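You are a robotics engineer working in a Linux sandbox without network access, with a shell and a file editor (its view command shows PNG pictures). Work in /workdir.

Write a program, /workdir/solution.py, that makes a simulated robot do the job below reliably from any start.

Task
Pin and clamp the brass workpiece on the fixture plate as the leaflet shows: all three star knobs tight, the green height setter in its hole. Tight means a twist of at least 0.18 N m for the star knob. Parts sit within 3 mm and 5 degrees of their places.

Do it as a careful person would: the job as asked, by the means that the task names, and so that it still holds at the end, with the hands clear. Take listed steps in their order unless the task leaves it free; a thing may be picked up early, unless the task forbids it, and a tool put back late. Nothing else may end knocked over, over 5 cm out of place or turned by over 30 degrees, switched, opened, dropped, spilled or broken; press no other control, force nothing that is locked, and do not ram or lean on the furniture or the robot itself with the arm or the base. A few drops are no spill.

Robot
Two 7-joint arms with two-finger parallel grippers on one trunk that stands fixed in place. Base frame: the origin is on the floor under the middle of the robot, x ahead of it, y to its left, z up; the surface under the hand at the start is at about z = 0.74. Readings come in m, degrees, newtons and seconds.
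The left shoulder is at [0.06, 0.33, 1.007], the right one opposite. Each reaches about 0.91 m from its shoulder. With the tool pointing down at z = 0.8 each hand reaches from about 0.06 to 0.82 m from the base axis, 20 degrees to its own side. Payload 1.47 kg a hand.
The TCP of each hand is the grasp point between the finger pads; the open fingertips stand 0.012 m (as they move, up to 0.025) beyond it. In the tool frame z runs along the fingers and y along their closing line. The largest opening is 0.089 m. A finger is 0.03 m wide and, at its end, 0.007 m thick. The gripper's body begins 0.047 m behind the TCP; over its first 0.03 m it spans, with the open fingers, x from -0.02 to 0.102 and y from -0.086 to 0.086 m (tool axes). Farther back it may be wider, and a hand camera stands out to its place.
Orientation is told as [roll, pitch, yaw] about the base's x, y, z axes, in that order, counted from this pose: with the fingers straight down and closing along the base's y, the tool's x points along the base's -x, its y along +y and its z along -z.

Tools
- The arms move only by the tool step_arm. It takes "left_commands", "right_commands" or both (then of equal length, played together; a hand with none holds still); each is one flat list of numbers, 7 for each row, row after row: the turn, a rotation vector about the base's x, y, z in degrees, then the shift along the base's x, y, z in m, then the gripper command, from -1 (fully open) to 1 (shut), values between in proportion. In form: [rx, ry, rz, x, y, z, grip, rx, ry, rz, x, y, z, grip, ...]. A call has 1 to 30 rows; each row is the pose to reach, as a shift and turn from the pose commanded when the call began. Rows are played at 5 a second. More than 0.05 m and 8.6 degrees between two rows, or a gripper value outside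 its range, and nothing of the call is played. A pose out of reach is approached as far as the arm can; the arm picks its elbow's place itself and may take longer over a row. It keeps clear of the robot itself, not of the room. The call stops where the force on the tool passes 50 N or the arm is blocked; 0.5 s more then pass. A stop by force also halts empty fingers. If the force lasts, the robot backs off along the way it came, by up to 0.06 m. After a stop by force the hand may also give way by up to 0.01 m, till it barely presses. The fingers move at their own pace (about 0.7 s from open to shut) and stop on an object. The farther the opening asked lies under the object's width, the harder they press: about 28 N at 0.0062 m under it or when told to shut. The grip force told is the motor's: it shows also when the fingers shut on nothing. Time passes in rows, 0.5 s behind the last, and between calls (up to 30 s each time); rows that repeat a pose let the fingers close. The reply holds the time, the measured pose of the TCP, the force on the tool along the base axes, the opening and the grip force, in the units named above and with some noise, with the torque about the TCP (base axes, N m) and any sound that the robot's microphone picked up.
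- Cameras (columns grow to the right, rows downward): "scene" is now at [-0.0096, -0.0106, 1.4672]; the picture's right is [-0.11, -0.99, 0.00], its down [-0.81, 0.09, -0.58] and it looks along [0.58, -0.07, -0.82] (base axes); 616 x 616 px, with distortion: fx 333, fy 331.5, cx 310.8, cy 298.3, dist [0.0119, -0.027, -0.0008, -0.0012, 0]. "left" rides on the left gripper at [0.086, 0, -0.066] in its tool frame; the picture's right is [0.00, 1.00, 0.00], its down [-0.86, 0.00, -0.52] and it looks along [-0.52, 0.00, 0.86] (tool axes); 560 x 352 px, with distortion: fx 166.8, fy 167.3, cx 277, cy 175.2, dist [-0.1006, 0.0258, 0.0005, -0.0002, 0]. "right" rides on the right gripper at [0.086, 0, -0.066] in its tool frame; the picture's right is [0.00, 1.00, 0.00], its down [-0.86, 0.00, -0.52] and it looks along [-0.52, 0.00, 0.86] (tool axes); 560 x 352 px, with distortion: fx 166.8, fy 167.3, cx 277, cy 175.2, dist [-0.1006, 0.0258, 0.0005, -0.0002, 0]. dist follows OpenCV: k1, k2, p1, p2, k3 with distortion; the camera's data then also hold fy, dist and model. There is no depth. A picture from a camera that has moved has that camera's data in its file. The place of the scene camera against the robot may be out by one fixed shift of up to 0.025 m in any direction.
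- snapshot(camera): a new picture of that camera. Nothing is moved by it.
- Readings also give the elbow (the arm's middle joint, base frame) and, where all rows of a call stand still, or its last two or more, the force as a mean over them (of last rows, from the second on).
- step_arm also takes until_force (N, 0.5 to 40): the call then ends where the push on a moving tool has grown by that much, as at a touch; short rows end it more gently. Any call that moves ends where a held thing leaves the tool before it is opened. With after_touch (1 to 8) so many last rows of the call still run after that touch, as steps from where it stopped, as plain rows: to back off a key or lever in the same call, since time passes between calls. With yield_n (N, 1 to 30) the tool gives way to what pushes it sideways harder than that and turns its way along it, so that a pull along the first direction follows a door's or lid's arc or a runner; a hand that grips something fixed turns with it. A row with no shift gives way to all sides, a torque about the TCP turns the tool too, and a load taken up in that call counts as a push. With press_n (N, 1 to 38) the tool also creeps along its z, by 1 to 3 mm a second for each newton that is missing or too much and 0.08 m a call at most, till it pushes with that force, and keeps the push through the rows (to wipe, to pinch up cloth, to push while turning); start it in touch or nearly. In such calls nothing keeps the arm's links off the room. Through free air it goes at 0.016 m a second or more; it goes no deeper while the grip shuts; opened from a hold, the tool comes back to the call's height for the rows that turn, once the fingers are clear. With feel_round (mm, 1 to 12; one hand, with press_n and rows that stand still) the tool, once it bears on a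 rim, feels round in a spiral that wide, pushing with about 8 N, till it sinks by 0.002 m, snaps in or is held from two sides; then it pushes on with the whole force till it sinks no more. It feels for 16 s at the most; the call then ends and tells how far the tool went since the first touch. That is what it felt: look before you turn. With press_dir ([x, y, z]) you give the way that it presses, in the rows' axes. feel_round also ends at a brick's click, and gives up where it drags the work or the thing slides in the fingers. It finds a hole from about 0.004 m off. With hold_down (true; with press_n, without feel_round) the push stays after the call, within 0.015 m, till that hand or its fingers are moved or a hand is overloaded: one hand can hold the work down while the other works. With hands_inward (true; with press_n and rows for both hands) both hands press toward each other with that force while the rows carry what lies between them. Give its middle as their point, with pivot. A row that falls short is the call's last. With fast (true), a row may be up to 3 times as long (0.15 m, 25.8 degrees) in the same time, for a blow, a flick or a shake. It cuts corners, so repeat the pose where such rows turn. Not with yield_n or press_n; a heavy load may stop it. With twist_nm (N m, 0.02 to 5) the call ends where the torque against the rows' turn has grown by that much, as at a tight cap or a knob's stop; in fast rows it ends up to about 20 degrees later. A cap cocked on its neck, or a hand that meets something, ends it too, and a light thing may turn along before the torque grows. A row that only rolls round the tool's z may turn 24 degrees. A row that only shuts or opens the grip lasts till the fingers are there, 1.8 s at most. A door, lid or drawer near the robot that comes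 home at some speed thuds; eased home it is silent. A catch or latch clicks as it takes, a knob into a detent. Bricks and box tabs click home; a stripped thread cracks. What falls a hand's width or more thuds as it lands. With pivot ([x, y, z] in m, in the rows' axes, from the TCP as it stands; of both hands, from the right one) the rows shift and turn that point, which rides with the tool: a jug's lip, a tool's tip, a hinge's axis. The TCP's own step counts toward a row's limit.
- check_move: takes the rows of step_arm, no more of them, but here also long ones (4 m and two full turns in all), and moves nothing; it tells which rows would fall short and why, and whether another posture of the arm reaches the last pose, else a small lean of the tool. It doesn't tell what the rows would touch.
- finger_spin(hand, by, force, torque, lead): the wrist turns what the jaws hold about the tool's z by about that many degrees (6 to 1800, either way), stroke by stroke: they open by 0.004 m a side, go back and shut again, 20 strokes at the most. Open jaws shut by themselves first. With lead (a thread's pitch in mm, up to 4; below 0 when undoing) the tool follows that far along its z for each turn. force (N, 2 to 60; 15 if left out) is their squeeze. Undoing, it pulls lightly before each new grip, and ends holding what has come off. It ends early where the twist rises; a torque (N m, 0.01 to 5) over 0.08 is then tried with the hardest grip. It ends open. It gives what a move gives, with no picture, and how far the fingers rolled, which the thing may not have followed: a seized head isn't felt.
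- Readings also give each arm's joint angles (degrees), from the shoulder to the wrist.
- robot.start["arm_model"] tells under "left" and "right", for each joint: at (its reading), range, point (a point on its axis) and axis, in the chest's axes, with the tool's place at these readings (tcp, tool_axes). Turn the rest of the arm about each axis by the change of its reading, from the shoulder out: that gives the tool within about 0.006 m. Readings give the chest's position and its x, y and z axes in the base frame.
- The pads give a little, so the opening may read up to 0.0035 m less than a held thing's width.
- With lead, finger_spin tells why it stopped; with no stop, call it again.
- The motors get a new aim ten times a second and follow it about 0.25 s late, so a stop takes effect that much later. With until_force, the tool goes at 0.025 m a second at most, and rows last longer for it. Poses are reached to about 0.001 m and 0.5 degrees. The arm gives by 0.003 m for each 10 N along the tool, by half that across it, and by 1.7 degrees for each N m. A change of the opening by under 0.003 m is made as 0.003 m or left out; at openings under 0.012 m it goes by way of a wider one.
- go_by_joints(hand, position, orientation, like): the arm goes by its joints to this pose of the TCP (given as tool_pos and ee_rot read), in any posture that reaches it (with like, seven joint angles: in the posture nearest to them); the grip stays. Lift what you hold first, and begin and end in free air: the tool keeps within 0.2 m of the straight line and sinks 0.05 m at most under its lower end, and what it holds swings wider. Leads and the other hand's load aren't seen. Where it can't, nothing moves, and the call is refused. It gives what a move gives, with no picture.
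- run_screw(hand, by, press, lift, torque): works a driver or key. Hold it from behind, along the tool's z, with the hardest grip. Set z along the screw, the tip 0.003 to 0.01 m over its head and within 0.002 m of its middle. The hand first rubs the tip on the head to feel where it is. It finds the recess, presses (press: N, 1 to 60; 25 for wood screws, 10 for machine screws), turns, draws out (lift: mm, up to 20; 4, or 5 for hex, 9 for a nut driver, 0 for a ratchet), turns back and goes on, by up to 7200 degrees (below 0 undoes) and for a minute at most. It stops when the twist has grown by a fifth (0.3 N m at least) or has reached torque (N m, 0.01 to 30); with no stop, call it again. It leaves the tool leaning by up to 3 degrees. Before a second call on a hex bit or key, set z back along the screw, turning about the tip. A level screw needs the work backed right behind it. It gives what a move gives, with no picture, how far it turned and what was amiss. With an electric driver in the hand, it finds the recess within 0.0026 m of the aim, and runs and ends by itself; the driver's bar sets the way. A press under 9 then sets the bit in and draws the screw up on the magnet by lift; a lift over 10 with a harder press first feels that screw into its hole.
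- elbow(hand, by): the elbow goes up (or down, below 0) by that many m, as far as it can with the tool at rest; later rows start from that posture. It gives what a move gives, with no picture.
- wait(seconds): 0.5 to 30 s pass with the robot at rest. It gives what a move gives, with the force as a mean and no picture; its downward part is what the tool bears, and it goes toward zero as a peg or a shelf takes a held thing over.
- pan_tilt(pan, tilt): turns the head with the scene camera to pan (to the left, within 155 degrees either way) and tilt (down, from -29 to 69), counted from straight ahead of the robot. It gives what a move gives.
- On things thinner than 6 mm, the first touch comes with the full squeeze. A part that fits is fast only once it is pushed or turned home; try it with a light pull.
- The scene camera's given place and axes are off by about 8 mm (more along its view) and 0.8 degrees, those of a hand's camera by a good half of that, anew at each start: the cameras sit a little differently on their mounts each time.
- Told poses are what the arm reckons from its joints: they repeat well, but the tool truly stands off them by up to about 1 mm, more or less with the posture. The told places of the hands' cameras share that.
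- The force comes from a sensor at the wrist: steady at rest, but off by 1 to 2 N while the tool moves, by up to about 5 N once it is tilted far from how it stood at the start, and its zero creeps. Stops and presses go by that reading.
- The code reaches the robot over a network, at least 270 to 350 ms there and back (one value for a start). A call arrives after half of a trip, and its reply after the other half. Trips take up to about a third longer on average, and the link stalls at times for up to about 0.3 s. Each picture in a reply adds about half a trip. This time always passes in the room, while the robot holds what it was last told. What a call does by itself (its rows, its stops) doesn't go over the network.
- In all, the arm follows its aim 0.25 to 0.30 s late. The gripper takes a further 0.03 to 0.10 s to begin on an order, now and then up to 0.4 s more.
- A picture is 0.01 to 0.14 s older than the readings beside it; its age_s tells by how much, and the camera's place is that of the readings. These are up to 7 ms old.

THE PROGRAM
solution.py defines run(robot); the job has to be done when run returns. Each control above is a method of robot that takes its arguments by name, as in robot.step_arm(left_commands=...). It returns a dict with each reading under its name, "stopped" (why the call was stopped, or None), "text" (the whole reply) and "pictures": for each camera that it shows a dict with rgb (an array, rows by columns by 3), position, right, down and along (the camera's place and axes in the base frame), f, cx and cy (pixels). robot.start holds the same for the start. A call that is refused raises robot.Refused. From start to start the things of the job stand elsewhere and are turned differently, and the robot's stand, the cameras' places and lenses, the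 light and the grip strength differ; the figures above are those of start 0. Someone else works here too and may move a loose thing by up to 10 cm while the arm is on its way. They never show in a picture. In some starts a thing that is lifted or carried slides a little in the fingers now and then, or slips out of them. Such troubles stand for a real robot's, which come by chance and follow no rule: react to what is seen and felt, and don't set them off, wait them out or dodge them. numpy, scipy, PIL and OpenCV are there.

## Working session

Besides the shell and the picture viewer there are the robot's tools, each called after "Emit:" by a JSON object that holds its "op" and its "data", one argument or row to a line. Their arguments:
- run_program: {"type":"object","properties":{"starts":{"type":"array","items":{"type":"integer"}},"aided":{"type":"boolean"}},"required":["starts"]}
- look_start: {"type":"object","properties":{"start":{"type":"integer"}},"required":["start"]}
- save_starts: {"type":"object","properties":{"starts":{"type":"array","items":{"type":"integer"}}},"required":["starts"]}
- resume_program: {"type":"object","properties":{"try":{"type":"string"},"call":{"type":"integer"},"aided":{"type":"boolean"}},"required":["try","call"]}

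Start 0 reads:
clock: 0.0
left_tool_pos: [0.4013, 0.2305, 1.0813]
left_ee_rot: [0.0, -0.1, 0.0]
left_force: [0.0, 0.0, 0.0]
left_moment: [0.0, 0.0, 0.0]
left_width: 0.0888
left_finger_force: 0.0
left_joint angles: [83.6, -41.0, -46.1, 119.6, -28.3, 91.2, -135.2]
left_elbow: [0.0791, 0.498, 1.252]
right_tool_pos: [0.4526, -0.0979, 1.0391]
right_ee_rot: [0.0, 0.0, 0.0]
right_force: [0.0, 0.0, 0.0]
right_moment: [0.0, 0.0, 0.0]
right_width: 0.0888
right_finger_force: 0.0
right_joint angles: [30.5, -4.5, 0.1, 110.1, 0.0, 74.5, -149.4]
right_elbow: [0.085, -0.3149, 1.303]
chest position: [0.0001, 0.0001, 1.007]
chest axes: [[1.0, 0.0, 0.0], [0.0, 1.0, 0.0], [0.0, 0.0, 1.0]]
head pan, tilt: [-6.6, 54.6]
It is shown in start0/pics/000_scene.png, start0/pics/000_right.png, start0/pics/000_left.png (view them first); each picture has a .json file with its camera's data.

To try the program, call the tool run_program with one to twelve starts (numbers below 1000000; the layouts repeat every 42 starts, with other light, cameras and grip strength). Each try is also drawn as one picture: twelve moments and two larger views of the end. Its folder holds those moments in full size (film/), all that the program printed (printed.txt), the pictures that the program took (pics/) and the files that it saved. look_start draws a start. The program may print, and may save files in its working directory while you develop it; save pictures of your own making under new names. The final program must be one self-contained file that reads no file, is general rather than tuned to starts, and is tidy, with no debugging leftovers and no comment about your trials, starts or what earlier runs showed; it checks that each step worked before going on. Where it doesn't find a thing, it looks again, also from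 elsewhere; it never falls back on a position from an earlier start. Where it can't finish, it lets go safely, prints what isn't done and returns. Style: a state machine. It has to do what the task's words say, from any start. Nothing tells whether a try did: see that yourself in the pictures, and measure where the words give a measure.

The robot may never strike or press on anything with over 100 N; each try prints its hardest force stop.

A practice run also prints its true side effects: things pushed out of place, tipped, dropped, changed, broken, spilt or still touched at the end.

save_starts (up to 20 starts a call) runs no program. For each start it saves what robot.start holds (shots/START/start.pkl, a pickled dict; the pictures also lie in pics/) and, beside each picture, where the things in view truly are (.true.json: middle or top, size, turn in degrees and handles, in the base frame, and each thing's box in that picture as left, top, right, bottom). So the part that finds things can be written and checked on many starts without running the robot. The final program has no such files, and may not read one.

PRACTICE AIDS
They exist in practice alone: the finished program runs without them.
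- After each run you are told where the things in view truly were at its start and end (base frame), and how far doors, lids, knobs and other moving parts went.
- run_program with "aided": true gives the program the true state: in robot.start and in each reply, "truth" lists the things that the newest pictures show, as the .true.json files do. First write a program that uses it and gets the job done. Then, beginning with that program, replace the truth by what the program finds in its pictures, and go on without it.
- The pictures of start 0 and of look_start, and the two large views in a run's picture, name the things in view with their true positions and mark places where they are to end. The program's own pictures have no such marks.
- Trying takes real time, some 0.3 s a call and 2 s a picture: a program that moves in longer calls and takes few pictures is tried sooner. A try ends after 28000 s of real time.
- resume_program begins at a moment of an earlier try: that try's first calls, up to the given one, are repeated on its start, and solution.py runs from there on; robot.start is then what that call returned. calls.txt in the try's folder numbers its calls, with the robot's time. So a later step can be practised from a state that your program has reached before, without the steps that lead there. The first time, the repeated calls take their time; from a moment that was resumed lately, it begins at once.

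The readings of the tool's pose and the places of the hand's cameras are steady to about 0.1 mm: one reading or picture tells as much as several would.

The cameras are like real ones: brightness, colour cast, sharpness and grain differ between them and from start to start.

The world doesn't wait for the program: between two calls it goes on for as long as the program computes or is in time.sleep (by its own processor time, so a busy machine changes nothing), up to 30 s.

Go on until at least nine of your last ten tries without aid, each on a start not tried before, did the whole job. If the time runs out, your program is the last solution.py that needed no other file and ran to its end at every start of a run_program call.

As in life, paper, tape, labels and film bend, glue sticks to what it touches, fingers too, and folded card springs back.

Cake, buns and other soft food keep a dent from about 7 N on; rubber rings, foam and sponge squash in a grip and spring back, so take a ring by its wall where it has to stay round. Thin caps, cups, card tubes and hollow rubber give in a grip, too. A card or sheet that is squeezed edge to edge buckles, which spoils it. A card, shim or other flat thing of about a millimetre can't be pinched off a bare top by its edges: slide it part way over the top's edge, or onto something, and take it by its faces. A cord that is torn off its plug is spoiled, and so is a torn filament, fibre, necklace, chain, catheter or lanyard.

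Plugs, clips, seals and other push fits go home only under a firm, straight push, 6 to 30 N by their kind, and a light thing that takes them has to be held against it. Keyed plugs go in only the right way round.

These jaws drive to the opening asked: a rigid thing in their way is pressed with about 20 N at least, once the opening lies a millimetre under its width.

```bash
cd /workdir; ls -laR . | head -50; for f in start0/pics/*.json; do echo $f; cat $f; echo; done; nproc; free -g; python3 -c "import cv2, numpy, scipy; print(cv2.__version__, numpy.__version__, scipy.__version__)"
```

```text
.:
total 16
drwxr-xr-x  4 agent agent 4096 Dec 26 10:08 .
drwxr-xr-x 22 root  root  4096 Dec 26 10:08 ..
drwxr-xr-x  2 agent agent 4096 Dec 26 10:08 pics
drwxr-xr-x  3 agent agent 4096 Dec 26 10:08 start0

./pics:
total 8
drwxr-xr-x 2 agent agent 4096 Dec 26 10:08 .
drwxr-xr-x 4 agent agent 4096 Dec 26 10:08 ..

./start0:
total 12
drwxr-xr-x 3 agent agent 4096 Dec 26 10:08 .
drwxr-xr-x 4 agent agent 4096 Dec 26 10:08 ..
drwxr-xr-x 2 agent agent 4096 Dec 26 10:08 pics

./start0/pics:
total 1084
drwxr-xr-x 2 agent agent   4096 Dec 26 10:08 .
drwxr-xr-x 3 agent agent   4096 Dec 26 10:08 ..
-rw-r--r-- 1 agent agent    273 Jan  1  1970 000_left.json
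-rw-r--r-- 1 agent agent 286519 Jan  1  1970 000_left.png
-rw-r--r-- 1 agent agent    274 Jan  1  1970 000_right.json
-rw-r--r-- 1 agent agent 299536 Jan  1  1970 000_right.png
-rw-r--r-- 1 agent agent    277 Jan  1  1970 000_scene.json
-rw-r--r-- 1 agent agent 496750 Jan  1  1970 000_scene.png
start0/pics/000_left.json
{"position": [0.3152, 0.2298, 1.1471], "right": [-0.0001, 1.0, 0.0018], "down": [0.8548, -0.0008, 0.519], "along": [0.519, 0.0016, -0.8548], "f": 166.8, "cx": 277.0, "cy": 175.2, "fy": 167.3, "dist": [-0.1006, 0.0258, 0.0005, -0.0002, 0], "model": "radial", "age_s": 0.032}
start0/pics/000_right.json
{"position": [0.3664, -0.0987, 1.1053], "right": [0.0005, 1.0, 0.0009], "down": [0.8559, -0.001, 0.5172], "along": [0.5172, 0.0005, -0.8559], "f": 166.8, "cx": 277.0, "cy": 175.2, "fy": 167.3, "dist": [-0.1006, 0.0258, 0.0005, -0.0002, 0], "model": "radial", "age_s": 0.043}
start0/pics/000_scene.json
{"position": [-0.0096, -0.0106, 1.4672], "right": [-0.1141, -0.9935, 0.0], "down": [-0.81, 0.0931, -0.579], "along": [0.5753, -0.0661, -0.8153], "f": 333.0, "cx": 310.8, "cy": 298.3, "fy": 331.5, "dist": [0.0119, -0.027, -0.0008, -0.0012, 0], "model": "radial", "age_s": 0.038}
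2
               total        used        free      shared  buff/cache   available
Mem:               3           0           3           0           0           3
Swap:              0           0           0
4.12.0 2.3.5 1.16.1
```

View /workdir/start0/pics/000_scene.png

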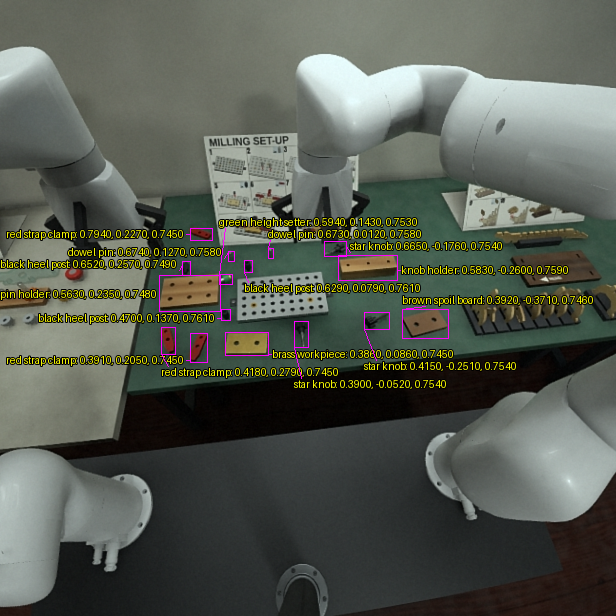

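View /workdir/start0/pics/000_right.png

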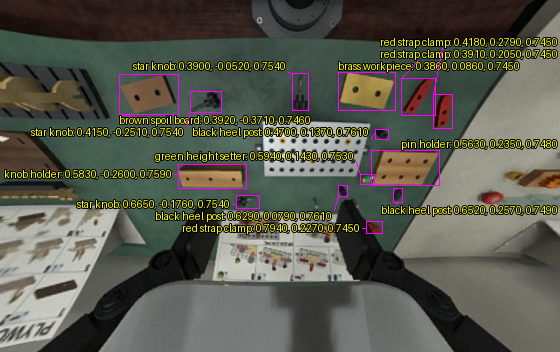

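View /workdir/start0/pics/000_left.png

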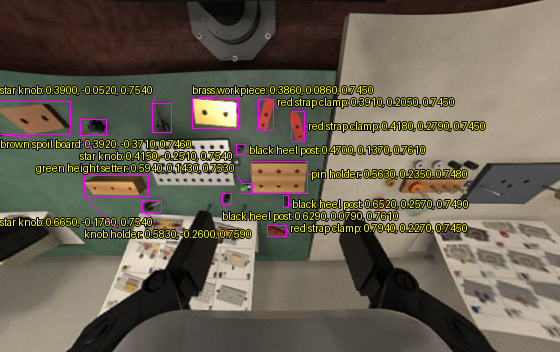

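Emit:
{"op": "save_starts", "data": {
  "starts": [0,1,2,3,4,5,6,7,8,9,10,11,12,13,14,15,16,17,18,19]
}}

```text
shots/0: start.pkl, pics/000_scene.true.json, pics/000_right.true.json, pics/000_left.true.json
shots/1: start.pkl, pics/000_scene.true.json, pics/000_right.true.json, pics/000_left.true.json
shots/2: start.pkl, pics/000_scene.true.json, pics/000_right.true.json, pics/000_left.true.json
shots/3: start.pkl, pics/000_scene.true.json, pics/000_right.true.json, pics/000_left.true.json
shots/4: start.pkl, pics/000_scene.true.json, pics/000_right.true.json, pics/000_left.true.json
shots/5: start.pkl, pics/000_scene.true.json, pics/000_right.true.json, pics/000_left.true.json
shots/6: start.pkl, pics/000_scene.true.json, pics/000_right.true.json, pics/000_left.true.json
shots/7: start.pkl, pics/000_scene.true.json, pics/000_right.true.json, pics/000_left.true.json
shots/8: start.pkl, pics/000_scene.true.json, pics/000_right.true.json, pics/000_left.true.json
shots/9: start.pkl, pics/000_scene.true.json, pics/000_right.true.json, pics/000_left.true.json
shots/10: start.pkl, pics/000_scene.true.json, pics/000_right.true.json, pics/000_left.true.json
shots/11: start.pkl, pics/000_scene.true.json, pics/000_right.true.json, pics/000_left.true.json
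shots/12: start.pkl, pics/000_scene.true.json, pics/000_right.true.json, pics/000_left.true.json
shots/13: start.pkl, pics/000_scene.true.json, pics/000_right.true.json, pics/000_left.true.json
shots/14: start.pkl, pics/000_scene.true.json, pics/000_right.true.json, pics/000_left.true.json
shots/15: start.pkl, pics/000_scene.true.json, pics/000_right.true.json, pics/000_left.true.json
shots/16: start.pkl, pics/000_scene.true.json, pics/000_right.true.json, pics/000_left.true.json
shots/17: start.pkl, pics/000_scene.true.json, pics/000_right.true.json, pics/000_left.true.json
shots/18: start.pkl, pics/000_scene.true.json, pics/000_right.true.json, pics/000_left.true.json
shots/19: start.pkl, pics/000_scene.true.json, pics/000_right.true.json, pics/000_left.true.json
```

Emit:
{"op": "look_start", "data": {
  "start": 1
}}

```text
clock: 0.0
left_tool_pos: [0.3785, 0.0987, 1.072]
left_ee_rot: [0.1, -0.1, -0.1]
left_force: [0.0, 0.0, 0.0]
left_moment: [0.0, 0.0, 0.0]
left_width: 0.0889
left_finger_force: 0.0
left_joint angles: [43.5, -16.7, -6.3, 116.7, -1.9, 79.9, -142.3]
left_elbow: [0.0389, 0.358, 1.3033]
right_tool_pos: [0.4227, -0.1879, 1.0713]
right_ee_rot: [0.0, -0.1, 0.0]
right_force: [0.0, 0.0, 0.0]
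right_moment: [0.0, 0.0, 0.0]
right_width: 0.0889
right_finger_force: 0.2
right_joint angles: [82.1, -28.7, -47.4, 116.6, -20.8, 84.1, -139.2]
right_elbow: [0.0831, -0.4441, 1.2809]
chest position: [-0.0001, -0.0, 1.0071]
chest axes: [[1.0, -0.0002, 0.0], [0.0002, 1.0, 0.0], [0.0, 0.0, 1.0]]
head pan, tilt: [-5.6, 54.9]
pictures: runs/002_start1/pics/000_scene.png, runs/002_start1/pics/000_right.png, runs/002_start1/pics/000_left.png
```

```bash
cd /workdir; ls -R shots/0 runs; cat shots/0/pics/000_scene.true.json; echo; python3 -c "
import pickle
d=pickle.load(open('shots/0/start.pkl','rb'))
for k,v in d.items():
    if k=='pictures':
        for c,p in v.items(): print(c,{a:(b if a!='rgb' else b.shape) for a,b in p.items()})
    else: print(k,repr(v))
"
```

```text
runs:
002_start1

runs/002_start1:
pics

runs/002_start1/pics:
000_left.json
000_left.png
000_right.json
000_right.png
000_scene.json
000_scene.png

shots/0:
pics
start.pkl

shots/0/pics:
000_left.json
000_left.png
000_left.true.json
000_right.json
000_right.png
000_right.true.json
000_scene.json
000_scene.png
000_scene.true.json
{"time_s": 0.0, "things": [{"name": "dowel pin", "centre": [0.674, 0.127, 0.758], "size": [0.012, 0.012, 0.036], "yaw": 140.0, "tilt": 0, "foot_top_z": [0.74, 0.776], "box": [228, 251, 234, 261]}, {"name": "dowel pin", "centre": [0.673, 0.012, 0.758], "size": [0.012, 0.012, 0.036], "yaw": -13.0, "tilt": 0, "foot_top_z": [0.74, 0.776], "box": [268, 248, 273, 258]}, {"name": "brown spoil board", "centre": [0.392, -0.371, 0.746], "size": [0.1, 0.056, 0.012], "yaw": 100.0, "tilt": 0, "foot_top_z": [0.74, 0.752], "box": [402, 309, 448, 338]}, {"name": "brass workpiece", "centre": [0.386, 0.086, 0.745], "size": [0.1, 0.056, 0.01], "yaw": -96.0, "tilt": 0, "foot_top_z": [0.74, 0.75], "box":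 [225, 332, 268, 355]}, {"name": "black heel post", "centre": [0.652, 0.257, 0.749], "size": [0.018, 0.018, 0.042], "yaw": 91.0, "tilt": 90, "foot_top_z": [0.736, 0.761], "box": [182, 261, 190, 275]}, {"name": "red strap clamp", "centre": [0.794, 0.227, 0.745], "size": [0.071, 0.022, 0.01], "yaw": 59.0, "tilt": 0, "foot_top_z": [0.74, 0.75], "box": [190, 228, 212, 240]}, {"name": "black heel post", "centre": [0.47, 0.137, 0.761], "size": [0.018, 0.018, 0.042], "yaw": 174.0, "tilt": 0, "foot_top_z": [0.74, 0.782], "box": [221, 309, 230, 320]}, {"name": "red strap clamp", "centre": [0.391, 0.205, 0.745], "size": [0.071, 0.022, 0.01], "yaw": 163.0, "tilt": 0, "foot_top_z": [0.74, 0.75], "box": [190, 333, 207, 362]}, {"name": "black heel post", "centre": [0.629, 0.079, 0.761], "size": [0.018, 0.018, 0.042], "yaw": 83.0, "tilt": 0, "foot_top_z": [0.74, 0.782], "box": [244, 260, 252, 272]}, {"name": "red strap clamp", "centre": [0.418, 0.279, 0.745], "size": [0.071, 0.022, 0.01], "yaw": -161.0, "tilt": 0, "foot_top_z": [0.74, 0.75], "box": [161, 327, 175, 354]}, {"name": "green height setter", "centre": [0.594, 0.143, 0.753], "size": [0.026, 0.026, 0.031], "yaw": -159.0, "tilt": 90, "foot_top_z": [0.74, 0.766], "box": [219, 274, 232, 284]}, {"name": "star knob", "centre": [0.415, -0.251, 0.754], "size": [0.033, 0.028, 0.064], "yaw": -159.0, "tilt": 90, "foot_top_z": [0.74, 0.768], "box": [364, 312, 389, 329]}, {"name": "star knob", "centre": [0.39, -0.052, 0.754], "size": [0.033, 0.028, 0.064], "yaw": 91.0, "tilt": 90, "foot_top_z": [0.74, 0.768], "box": [294, 321, 308, 347]}, {"name": "star knob", "centre": [0.665, -0.176, 0.754], "size": [0.033, 0.028, 0.064], "yaw": 23.0, "tilt": 90, "foot_top_z": [0.74, 0.768], "box": [324, 241, 346, 256]}, {"name": "knob holder", "centre":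 [0.583, -0.26, 0.759], "size": [0.156, 0.046, 0.038], "yaw": -90.0, "tilt": 0, "foot_top_z": [0.74, 0.778], "box": [338, 255, 397, 280]}, {"name": "pin holder", "centre": [0.563, 0.235, 0.748], "size": [0.15, 0.096, 0.016], "yaw": -90.0, "tilt": 0, "foot_top_z": [0.74, 0.756], "box": [159, 275, 220, 311]}]}
stopped None
text 'clock: 0.0\nleft_tool_pos: [0.4013, 0.2305, 1.0813]\nleft_ee_rot: [0.0, -0.1, 0.0]\nleft_force: [0.0, 0.0, 0.0]\nleft_moment: [0.0, 0.0, 0.0]\nleft_width: 0.0888\nleft_finger_force: 0.0\nleft_joint angles: [83.6, -41.0, -46.1, 119.6, -28.3, 91.2, -135.2]\nleft_elbow: [0.0791, 0.498, 1.252]\nright_tool_pos: [0.4526, -0.0979, 1.0391]\nright_ee_rot: [0.0, 0.0, 0.0]\nright_force: [0.0, 0.0, 0.0]\nright_moment: [0.0, 0.0, 0.0]\nright_width: 0.0888\nright_finger_force: 0.0\nright_joint angles: [30.5, -4.5, 0.1, 110.1, 0.0, 74.5, -149.4]\nright_elbow: [0.085, -0.3149, 1.303]\nchest position: [0.0001, 0.0001, 1.007]\nchest axes: [[1.0, 0.0, 0.0], [0.0, 1.0, 0.0], [0.0, 0.0, 1.0]]\nhead pan, tilt: [-6.6, 54.6]'
clock 0.0
left_tool_pos [0.4013, 0.2305, 1.0813]
left_ee_rot [0.0, -0.1, 0.0]
left_force [0.0, 0.0, 0.0]
left_moment [0.0, 0.0, 0.0]
left_width 0.0888
left_finger_force 0.0
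left_joint angles [83.6, -41.0, -46.1, 119.6, -28.3, 91.2, -135.2]
left_elbow [0.0791, 0.498, 1.252]
right_tool_pos [0.4526, -0.0979, 1.0391]
right_ee_rot [0.0, 0.0, 0.0]
right_force [0.0, 0.0, 0.0]
right_moment [0.0, 0.0, 0.0]
right_width 0.0888
right_finger_force 0.0
right_joint angles [30.5, -4.5, 0.1, 110.1, 0.0, 74.5, -149.4]
right_elbow [0.085, -0.3149, 1.303]
chest position [0.0001, 0.0001, 1.007]
chest axes [[1.0, 0.0, 0.0], [0.0, 1.0, 0.0], [0.0, 0.0, 1.0]]
head pan, tilt [-6.6, 54.6]
scene {'position': array([-0.0096, -0.0106,  1.4672]), 'right': array([-0.1141, -0.9935,  0.    ]), 'down': array([-0.81  ,  0.0931, -0.579 ]), 'along': array([ 0.5753, -0.0661, -0.8153]), 'f': 333.0, 'cx': 310.8, 'cy': 298.3, 'fy': 331.5, 'dist': array([ 0.0119, -0.027 , -0.0008, -0.0012,  0.    ]), 'model': 'radial', 'age_s': 0.038, 'rgb': (616, 616, 3)}
right {'position': array([ 0.3664, -0.0987,  1.1053]), 'right': array([5.e-04, 1.e+00, 9.e-04]), 'down': array([ 0.8559, -0.001 ,  0.5172]), 'along': array([ 5.172e-01,  5.000e-04, -8.559e-01]), 'f': 166.8, 'cx': 277.0, 'cy': 175.2, 'fy': 167.3, 'dist': array([-0.1006,  0.0258,  0.0005, -0.0002,  0.    ]), 'model': 'radial', 'age_s': 0.043, 'rgb': (352, 560, 3)}
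left {'position': array([0.3152, 0.2298, 1.1471]), 'right': array([-1.0e-04,  1.0e+00,  1.8e-03]), 'down': array([ 8.548e-01, -8.000e-04,  5.190e-01]), 'along': array([ 0.519 ,  0.0016, -0.8548]), 'f': 166.8, 'cx': 277.0, 'cy': 175.2, 'fy': 167.3, 'dist': array([-0.1006,  0.0258,  0.0005, -0.0002,  0.    ]), 'model': 'radial', 'age_s': 0.032, 'rgb': (352, 560, 3)}
arm_model {'left': {'at': [83.59, -40.99, -46.11, 119.59, -28.29, 91.25, -135.2], 'range': [[-175.0, 175.0], [-116.0, 118.0], [-175.0, 175.0], [-3.0, 181.0], [-175.0, 175.0], [-95.0, 178.0], [-175.0, 175.0]], 'point': [[0.06, 0.33, 0.0], [0.06, 0.33, 0.0], [0.0385, 0.521, 0.2212], [0.0792, 0.4979, 0.245], [0.347, 0.2838, 0.3211], [0.347, 0.2838, 0.3211], [0.4011, 0.2303, 0.2242]], 'axis': [[0.0, 0.0, -1.0], [0.9937, 0.1116, 0.0], [0.0732, -0.6518, -0.7548], [0.6283, 0.6179, -0.4727], [-0.7097, 0.7042, -0.0227], [0.7043, 0.7099, 0.0013], [-0.0015, -0.0003, 1.0]], 'slides': [False, False, False, False, False, False, False], 'tcp': [0.4013, 0.2304, 0.0744], 'tool_axes': [[-1.0, -0.0004, -0.0015], [-0.0004, 1.0, 0.0003], [0.0015, 0.0003, -1.0]]}, 'right': {'at': [30.51, -4.48, 0.11, 110.06, -0.02, 74.45, -149.35], 'range': [[-175.0, 175.0], [-116.0, 118.0], [-175.0, 175.0], [-3.0, 181.0], [-175.0, 175.0], [-95.0, 178.0], [-175.0, 175.0]], 'point': [[0.06, -0.33, 0.0], [0.06, -0.33, 0.0], [0.0403, -0.3416, 0.2921], [0.0853, -0.315, 0.2962], [0.3871, -0.1363, 0.2788], [0.3871, -0.1363, 0.2788], [0.4525, -0.0977, 0.1818]], 'axis': [[0.0, 0.0, 1.0], [-0.5077, 0.8615, 0.0], [-0.0673, -0.0397, 0.9969], [-0.5094, 0.8605, -0.0002], [0.8289, 0.4906, -0.2687], [-0.5095, 0.8605, -0.0005], [-0.0003, -0.0008, -1.0]], 'slides': [False, False, False, False, False, False, False], 'tcp': [0.4525, -0.0978, 0.032], 'tool_axes': [[-1.0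, 0.0003, 0.0003], [0.0003, 1.0, -0.0008], [-0.0003, -0.0008, -1.0]]}}
```

View /workdir/runs/002_start1/pics/000_scene.png

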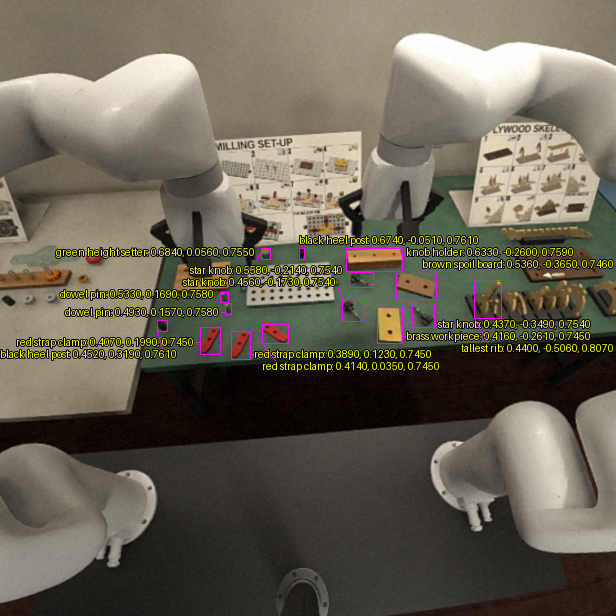

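```bash
cd /workdir; mkdir -p v; python3 -c "
import cv2
a=cv2.imread('shots/0/pics/000_scene.png')[120:380,140:460]
b=cv2.imread('shots/1/pics/000_scene.png')[120:380,140:460]
cv2.imwrite('v/a.png',cv2.resize(a,None,fx=4,fy=4,interpolation=cv2.INTER_CUBIC))
cv2.imwrite('v/b.png',cv2.resize(b,None,fx=4,fy=4,interpolation=cv2.INTER_CUBIC))
"
python3 - <<'E'
import json,glob
for s in range(20):
    seen={}
    for c in ['scene','left','right']:
        for t in json.load(open(f'/workdir/shots/{s}/pics/000_{c}.true.json'))['things']:
            seen[(t['name'],tuple(t['centre']))]=t
    if s<5:
      print('---',s)
      for k in sorted(seen):
        t=seen[k]; print(t['name'],t['centre'],t['size'],t['yaw'],t['tilt'],{a:b for a,b in t.items() if a not in('name','centre','size','yaw','tilt','box','foot_top_z')})
E
```

```text
--- 0
black heel post [0.47, 0.137, 0.761] [0.018, 0.018, 0.042] 174.0 0 {}
black heel post [0.629, 0.079, 0.761] [0.018, 0.018, 0.042] 83.0 0 {}
black heel post [0.652, 0.257, 0.749] [0.018, 0.018, 0.042] 91.0 90 {}
brass workpiece [0.386, 0.086, 0.745] [0.1, 0.056, 0.01] -96.0 0 {}
brown spoil board [0.392, -0.371, 0.746] [0.1, 0.056, 0.012] 100.0 0 {}
dowel pin [0.673, 0.012, 0.758] [0.012, 0.012, 0.036] -13.0 0 {}
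dowel pin [0.674, 0.127, 0.758] [0.012, 0.012, 0.036] 140.0 0 {}
green height setter [0.594, 0.143, 0.753] [0.026, 0.026, 0.031] -159.0 90 {}
knob holder [0.583, -0.26, 0.759] [0.156, 0.046, 0.038] -90.0 0 {}
pin holder [0.563, 0.235, 0.748] [0.15, 0.096, 0.016] -90.0 0 {}
red strap clamp [0.391, 0.205, 0.745] [0.071, 0.022, 0.01] 163.0 0 {}
red strap clamp [0.418, 0.279, 0.745] [0.071, 0.022, 0.01] -161.0 0 {}
red strap clamp [0.794, 0.227, 0.745] [0.071, 0.022, 0.01] 59.0 0 {}
star knob [0.39, -0.052, 0.754] [0.033, 0.028, 0.064] 91.0 90 {}
star knob [0.415, -0.251, 0.754] [0.033, 0.028, 0.064] -159.0 90 {}
star knob [0.665, -0.176, 0.754] [0.033, 0.028, 0.064] 23.0 90 {}
--- 1
black heel post [0.452, 0.319, 0.761] [0.018, 0.018, 0.042] 20.0 0 {}
black heel post [0.674, -0.051, 0.761] [0.018, 0.018, 0.042] 123.0 0 {}
black heel post [0.719, 0.306, 0.761] [0.018, 0.018, 0.042] -106.0 0 {}
brass workpiece [0.416, -0.261, 0.745] [0.1, 0.056, 0.01] -9.0 0 {}
brown spoil board [0.536, -0.365, 0.746] [0.1, 0.056, 0.012] 63.0 0 {}
dowel pin [0.493, 0.157, 0.758] [0.012, 0.012, 0.036] 85.0 0 {}
dowel pin [0.533, 0.169, 0.758] [0.012, 0.012, 0.036] -73.0 0 {}
green height setter [0.684, 0.056, 0.755] [0.026, 0.026, 0.031] 42.0 0 {}
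knob holder [0.633, -0.26, 0.759] [0.156, 0.046, 0.038] -90.0 0 {}
red strap clamp [0.389, 0.123, 0.745] [0.071, 0.022, 0.01] 157.0 0 {}
red strap clamp [0.407, 0.199, 0.745] [0.071, 0.022, 0.01] 158.0 0 {}
red strap clamp [0.414, 0.035, 0.745] [0.071, 0.022, 0.01] -130.0 0 {}
star knob [0.437, -0.349, 0.754] [0.033, 0.028, 0.064] -63.0 90 {}
star knob [0.456, -0.173, 0.754] [0.033, 0.028, 0.064] 121.0 90 {}
star knob [0.558, -0.214, 0.754] [0.033, 0.028, 0.064] 140.0 90 {}
tallest rib [0.44, -0.506, 0.807] [0.006, 0.056, 0.124] -90.0 0 {}
--- 2
black heel post [0.462, 0.011, 0.749] [0.018, 0.018, 0.042] -97.0 90 {}
black heel post [0.483, 0.061, 0.761] [0.018, 0.018, 0.042] 10.0 0 {}
black heel post [0.683, 0.07, 0.761] [0.018, 0.018, 0.042] -68.0 0 {}
brass collar bush [0.633, 0.473, 0.748] [0.026, 0.026, 0.017] -90.0 0 {}
brass workpiece [0.424, -0.126, 0.745] [0.1, 0.056, 0.01] 85.0 0 {}
brown spoil board [0.48, -0.417, 0.746] [0.1, 0.056, 0.012] -90.0 0 {}
dowel pin [0.521, 0.226, 0.758] [0.012, 0.012, 0.036] 46.0 0 {}
dowel pin [0.793, 0.153, 0.758] [0.012, 0.012, 0.036] 56.0 0 {}
green height setter [0.589, 0.238, 0.755] [0.026, 0.026, 0.031] -61.0 0 {}
pin holder [0.613, 0.135, 0.748] [0.15, 0.096, 0.016] -90.0 0 {}
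red strap clamp [0.37, -0.013, 0.745] [0.071, 0.022, 0.01] 92.0 0 {}
red strap clamp [0.421, 0.004, 0.745] [0.071, 0.022, 0.01] 89.0 0 {}
red strap clamp [0.439, 0.121, 0.745] [0.071, 0.022, 0.01] 38.0 0 {}
star knob [0.432, -0.304, 0.754] [0.033, 0.028, 0.064] 109.0 90 {}
star knob [0.653, -0.495, 0.754] [0.033, 0.028, 0.064] -107.0 90 {}
star knob [0.697, -0.082, 0.754] [0.033, 0.028, 0.064] -2.0 90 {}
--- 3
black heel post [0.482, -0.01, 0.761] [0.018, 0.018, 0.042] -113.0 0 {}
black heel post [0.725, -0.101, 0.761] [0.018, 0.018, 0.042] 136.0 0 {}
black heel post [0.735, -0.006, 0.761] [0.018, 0.018, 0.042] 154.0 0 {}
brass workpiece [0.472, -0.101, 0.745] [0.1, 0.056, 0.01] 35.0 0 {}
brown spoil board [0.553, -0.314, 0.746] [0.1, 0.056, 0.012] -22.0 0 {}
dowel pin [0.747, 0.158, 0.758] [0.012, 0.012, 0.036] -108.0 0 {}
dowel pin [0.804, 0.196, 0.758] [0.012, 0.012, 0.036] 52.0 0 {}
green height setter [0.551, 0.102, 0.755] [0.026, 0.026, 0.031] 142.0 0 {}
knob holder [0.683, -0.36, 0.759] [0.156, 0.046, 0.038] -90.0 0 {}
red strap clamp [0.424, 0.039, 0.745] [0.071, 0.022, 0.01] -72.0 0 {}
red strap clamp [0.477, 0.238, 0.745] [0.071, 0.022, 0.01] -35.0 0 {}
red strap clamp [0.487, 0.151, 0.745] [0.071, 0.022, 0.01] -111.0 0 {}
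star knob [0.484, -0.432, 0.754] [0.033, 0.028, 0.064] -177.0 90 {}
star knob [0.623, -0.465, 0.754] [0.033, 0.028, 0.064] -52.0 90 {}
star knob [0.758, -0.456, 0.754] [0.033, 0.028, 0.064] -61.0 90 {}
tallest rib [0.49, -0.606, 0.807] [0.006, 0.056, 0.124] -90.0 0 {}
--- 4
black heel post [0.41, -0.063, 0.761] [0.018, 0.018, 0.042] 146.0 0 {}
black heel post [0.513, 0.231, 0.761] [0.018, 0.018, 0.042] -85.0 0 {}
black heel post [0.521, 0.165, 0.761] [0.018, 0.018, 0.042] -72.0 0 {}
brass workpiece [0.581, -0.42, 0.745] [0.1, 0.056, 0.01] 147.0 0 {}
brown spoil board [0.492, -0.31, 0.746] [0.1, 0.056, 0.012] -165.0 0 {}
dowel pin [0.559, 0.082, 0.758] [0.012, 0.012, 0.036] -142.0 0 {}
dowel pin [0.747, 0.193, 0.758] [0.012, 0.012, 0.036] -5.0 0 {}
green height setter [0.465, 0.047, 0.755] [0.026, 0.026, 0.031] -45.0 0 {}
knob holder [0.683, -0.31, 0.759] [0.156, 0.046, 0.038] -90.0 0 {}
pin holder [0.663, 0.185, 0.748] [0.15, 0.096, 0.016] -90.0 0 {}
red strap clamp [0.46, 0.126, 0.745] [0.071, 0.022, 0.01] -115.0 0 {}
red strap clamp [0.527, 0.276, 0.745] [0.071, 0.022, 0.01] 176.0 0 {}
red strap clamp [0.744, -0.059, 0.745] [0.071, 0.022, 0.01] 176.0 0 {}
star knob [0.531, -0.073, 0.75] [0.033, 0.028, 0.064] 2.0 78 {}
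star knob [0.547, -0.156, 0.759] [0.033, 0.028, 0.064] -145.0 99 {}
star knob [0.746, -0.179, 0.754] [0.033, 0.028, 0.064] 139.0 90 {}
```

View /workdir/v/a.png

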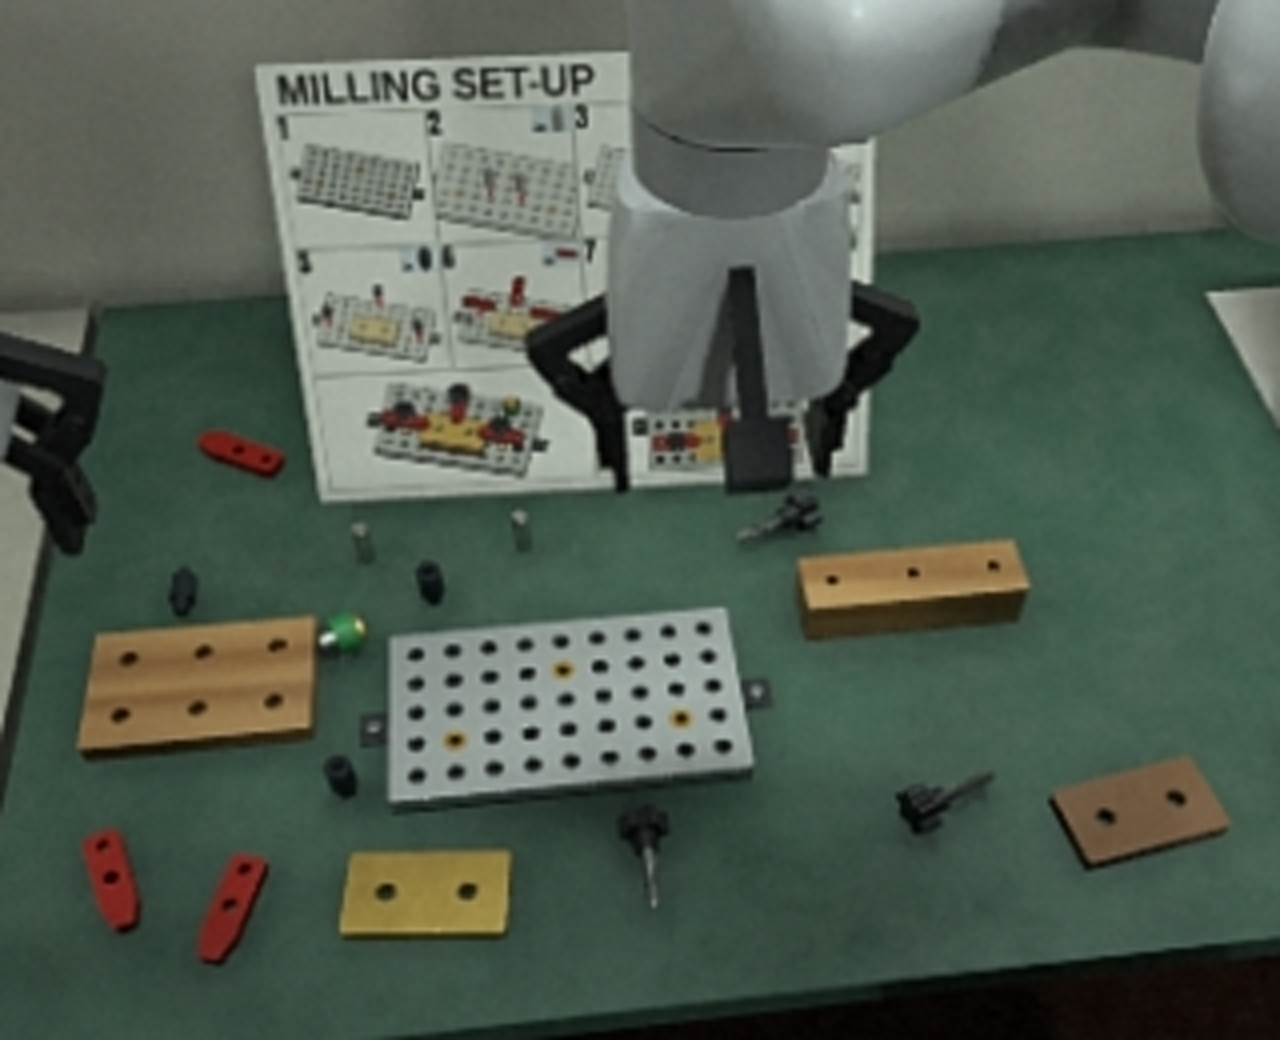

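View /workdir/v/b.png

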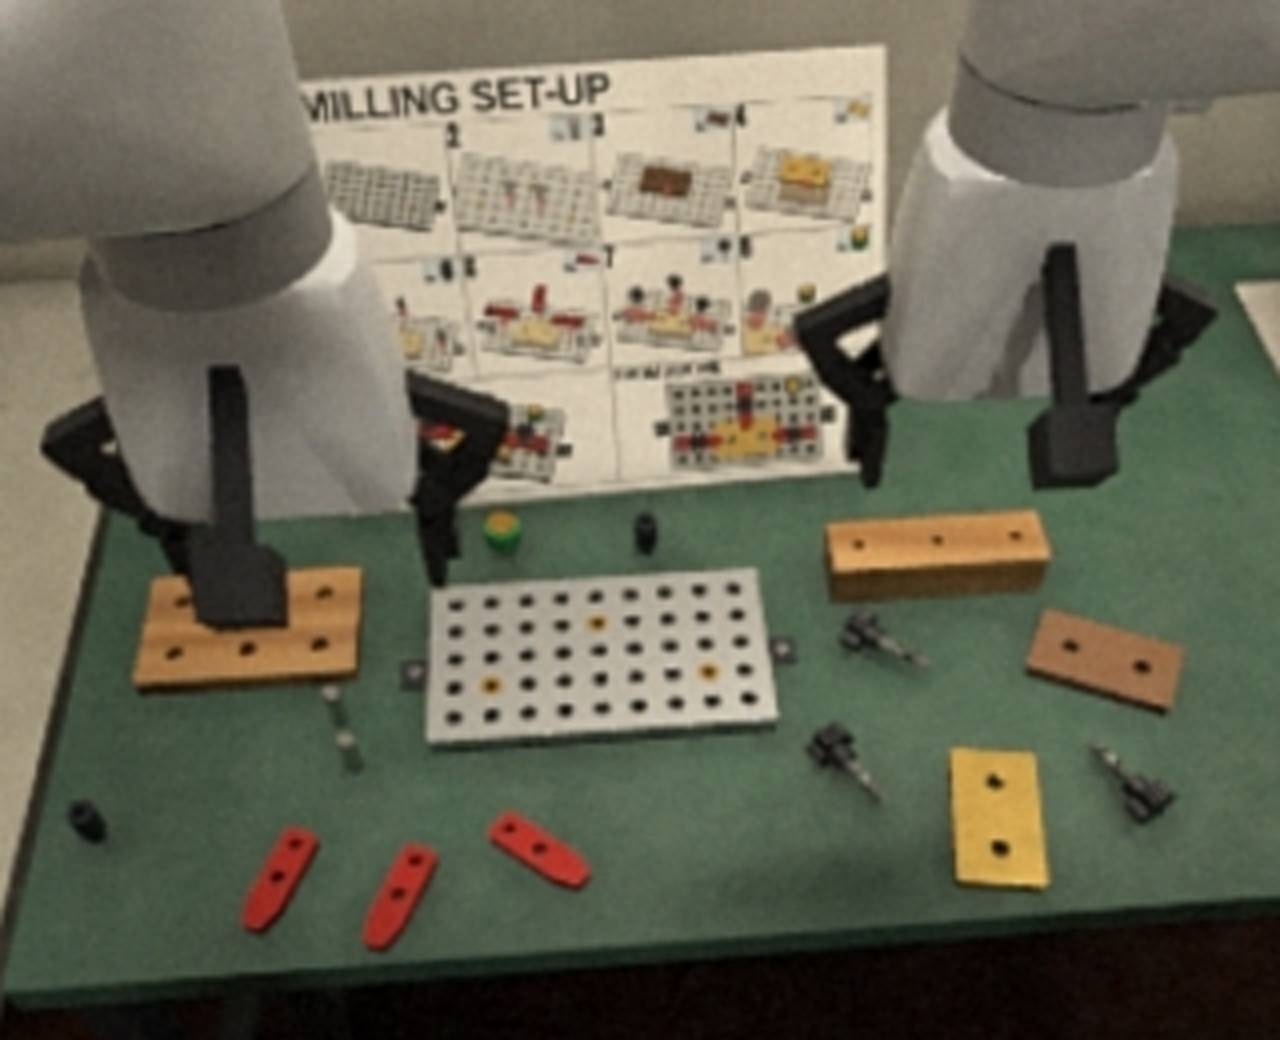

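Emit:
{"op": "save_starts", "data": {
  "starts": [20,21,22,23,24,25,26,27,28,29,30,31,32,33,34,35,36,37,38,39]
}}

```text
shots/20: start.pkl, pics/000_scene.true.json, pics/000_right.true.json, pics/000_left.true.json
shots/21: start.pkl, pics/000_scene.true.json, pics/000_right.true.json, pics/000_left.true.json
shots/22: start.pkl, pics/000_scene.true.json, pics/000_right.true.json, pics/000_left.true.json
shots/23: start.pkl, pics/000_scene.true.json, pics/000_right.true.json, pics/000_left.true.json
shots/24: start.pkl, pics/000_scene.true.json, pics/000_right.true.json, pics/000_left.true.json
shots/25: start.pkl, pics/000_scene.true.json, pics/000_right.true.json, pics/000_left.true.json
shots/26: start.pkl, pics/000_scene.true.json, pics/000_right.true.json, pics/000_left.true.json
shots/27: start.pkl, pics/000_scene.true.json, pics/000_right.true.json, pics/000_left.true.json
shots/28: start.pkl, pics/000_scene.true.json, pics/000_right.true.json, pics/000_left.true.json
shots/29: start.pkl, pics/000_scene.true.json, pics/000_right.true.json, pics/000_left.true.json
shots/30: start.pkl, pics/000_scene.true.json, pics/000_right.true.json, pics/000_left.true.json
shots/31: start.pkl, pics/000_scene.true.json, pics/000_right.true.json, pics/000_left.true.json
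shots/32: start.pkl, pics/000_scene.true.json, pics/000_right.true.json, pics/000_left.true.json
shots/33: start.pkl, pics/000_scene.true.json, pics/000_right.true.json, pics/000_left.true.json
shots/34: start.pkl, pics/000_scene.true.json, pics/000_right.true.json, pics/000_left.true.json
shots/35: start.pkl, pics/000_scene.true.json, pics/000_right.true.json, pics/000_left.true.json
shots/36: start.pkl, pics/000_scene.true.json, pics/000_right.true.json, pics/000_left.true.json
shots/37: start.pkl, pics/000_scene.true.json, pics/000_right.true.json, pics/000_left.true.json
shots/38: start.pkl, pics/000_scene.true.json, pics/000_right.true.json, pics/000_left.true.json
shots/39: start.pkl, pics/000_scene.true.json, pics/000_right.true.json, pics/000_left.true.json
```

Emit:
{"op": "save_starts", "data": {
  "starts": [40,41,42,43,44,84,126]
}}

```text
shots/40: start.pkl, pics/000_scene.true.json, pics/000_right.true.json, pics/000_left.true.json
shots/41: start.pkl, pics/000_scene.true.json, pics/000_right.true.json, pics/000_left.true.json
shots/42: start.pkl, pics/000_scene.true.json, pics/000_right.true.json, pics/000_left.true.json
shots/43: start.pkl, pics/000_scene.true.json, pics/000_right.true.json, pics/000_left.true.json
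shots/44: start.pkl, pics/000_scene.true.json, pics/000_right.true.json, pics/000_left.true.json
shots/84: start.pkl, pics/000_scene.true.json, pics/000_right.true.json, pics/000_left.true.json
shots/126: start.pkl, pics/000_scene.true.json, pics/000_right.true.json, pics/000_left.true.json
```

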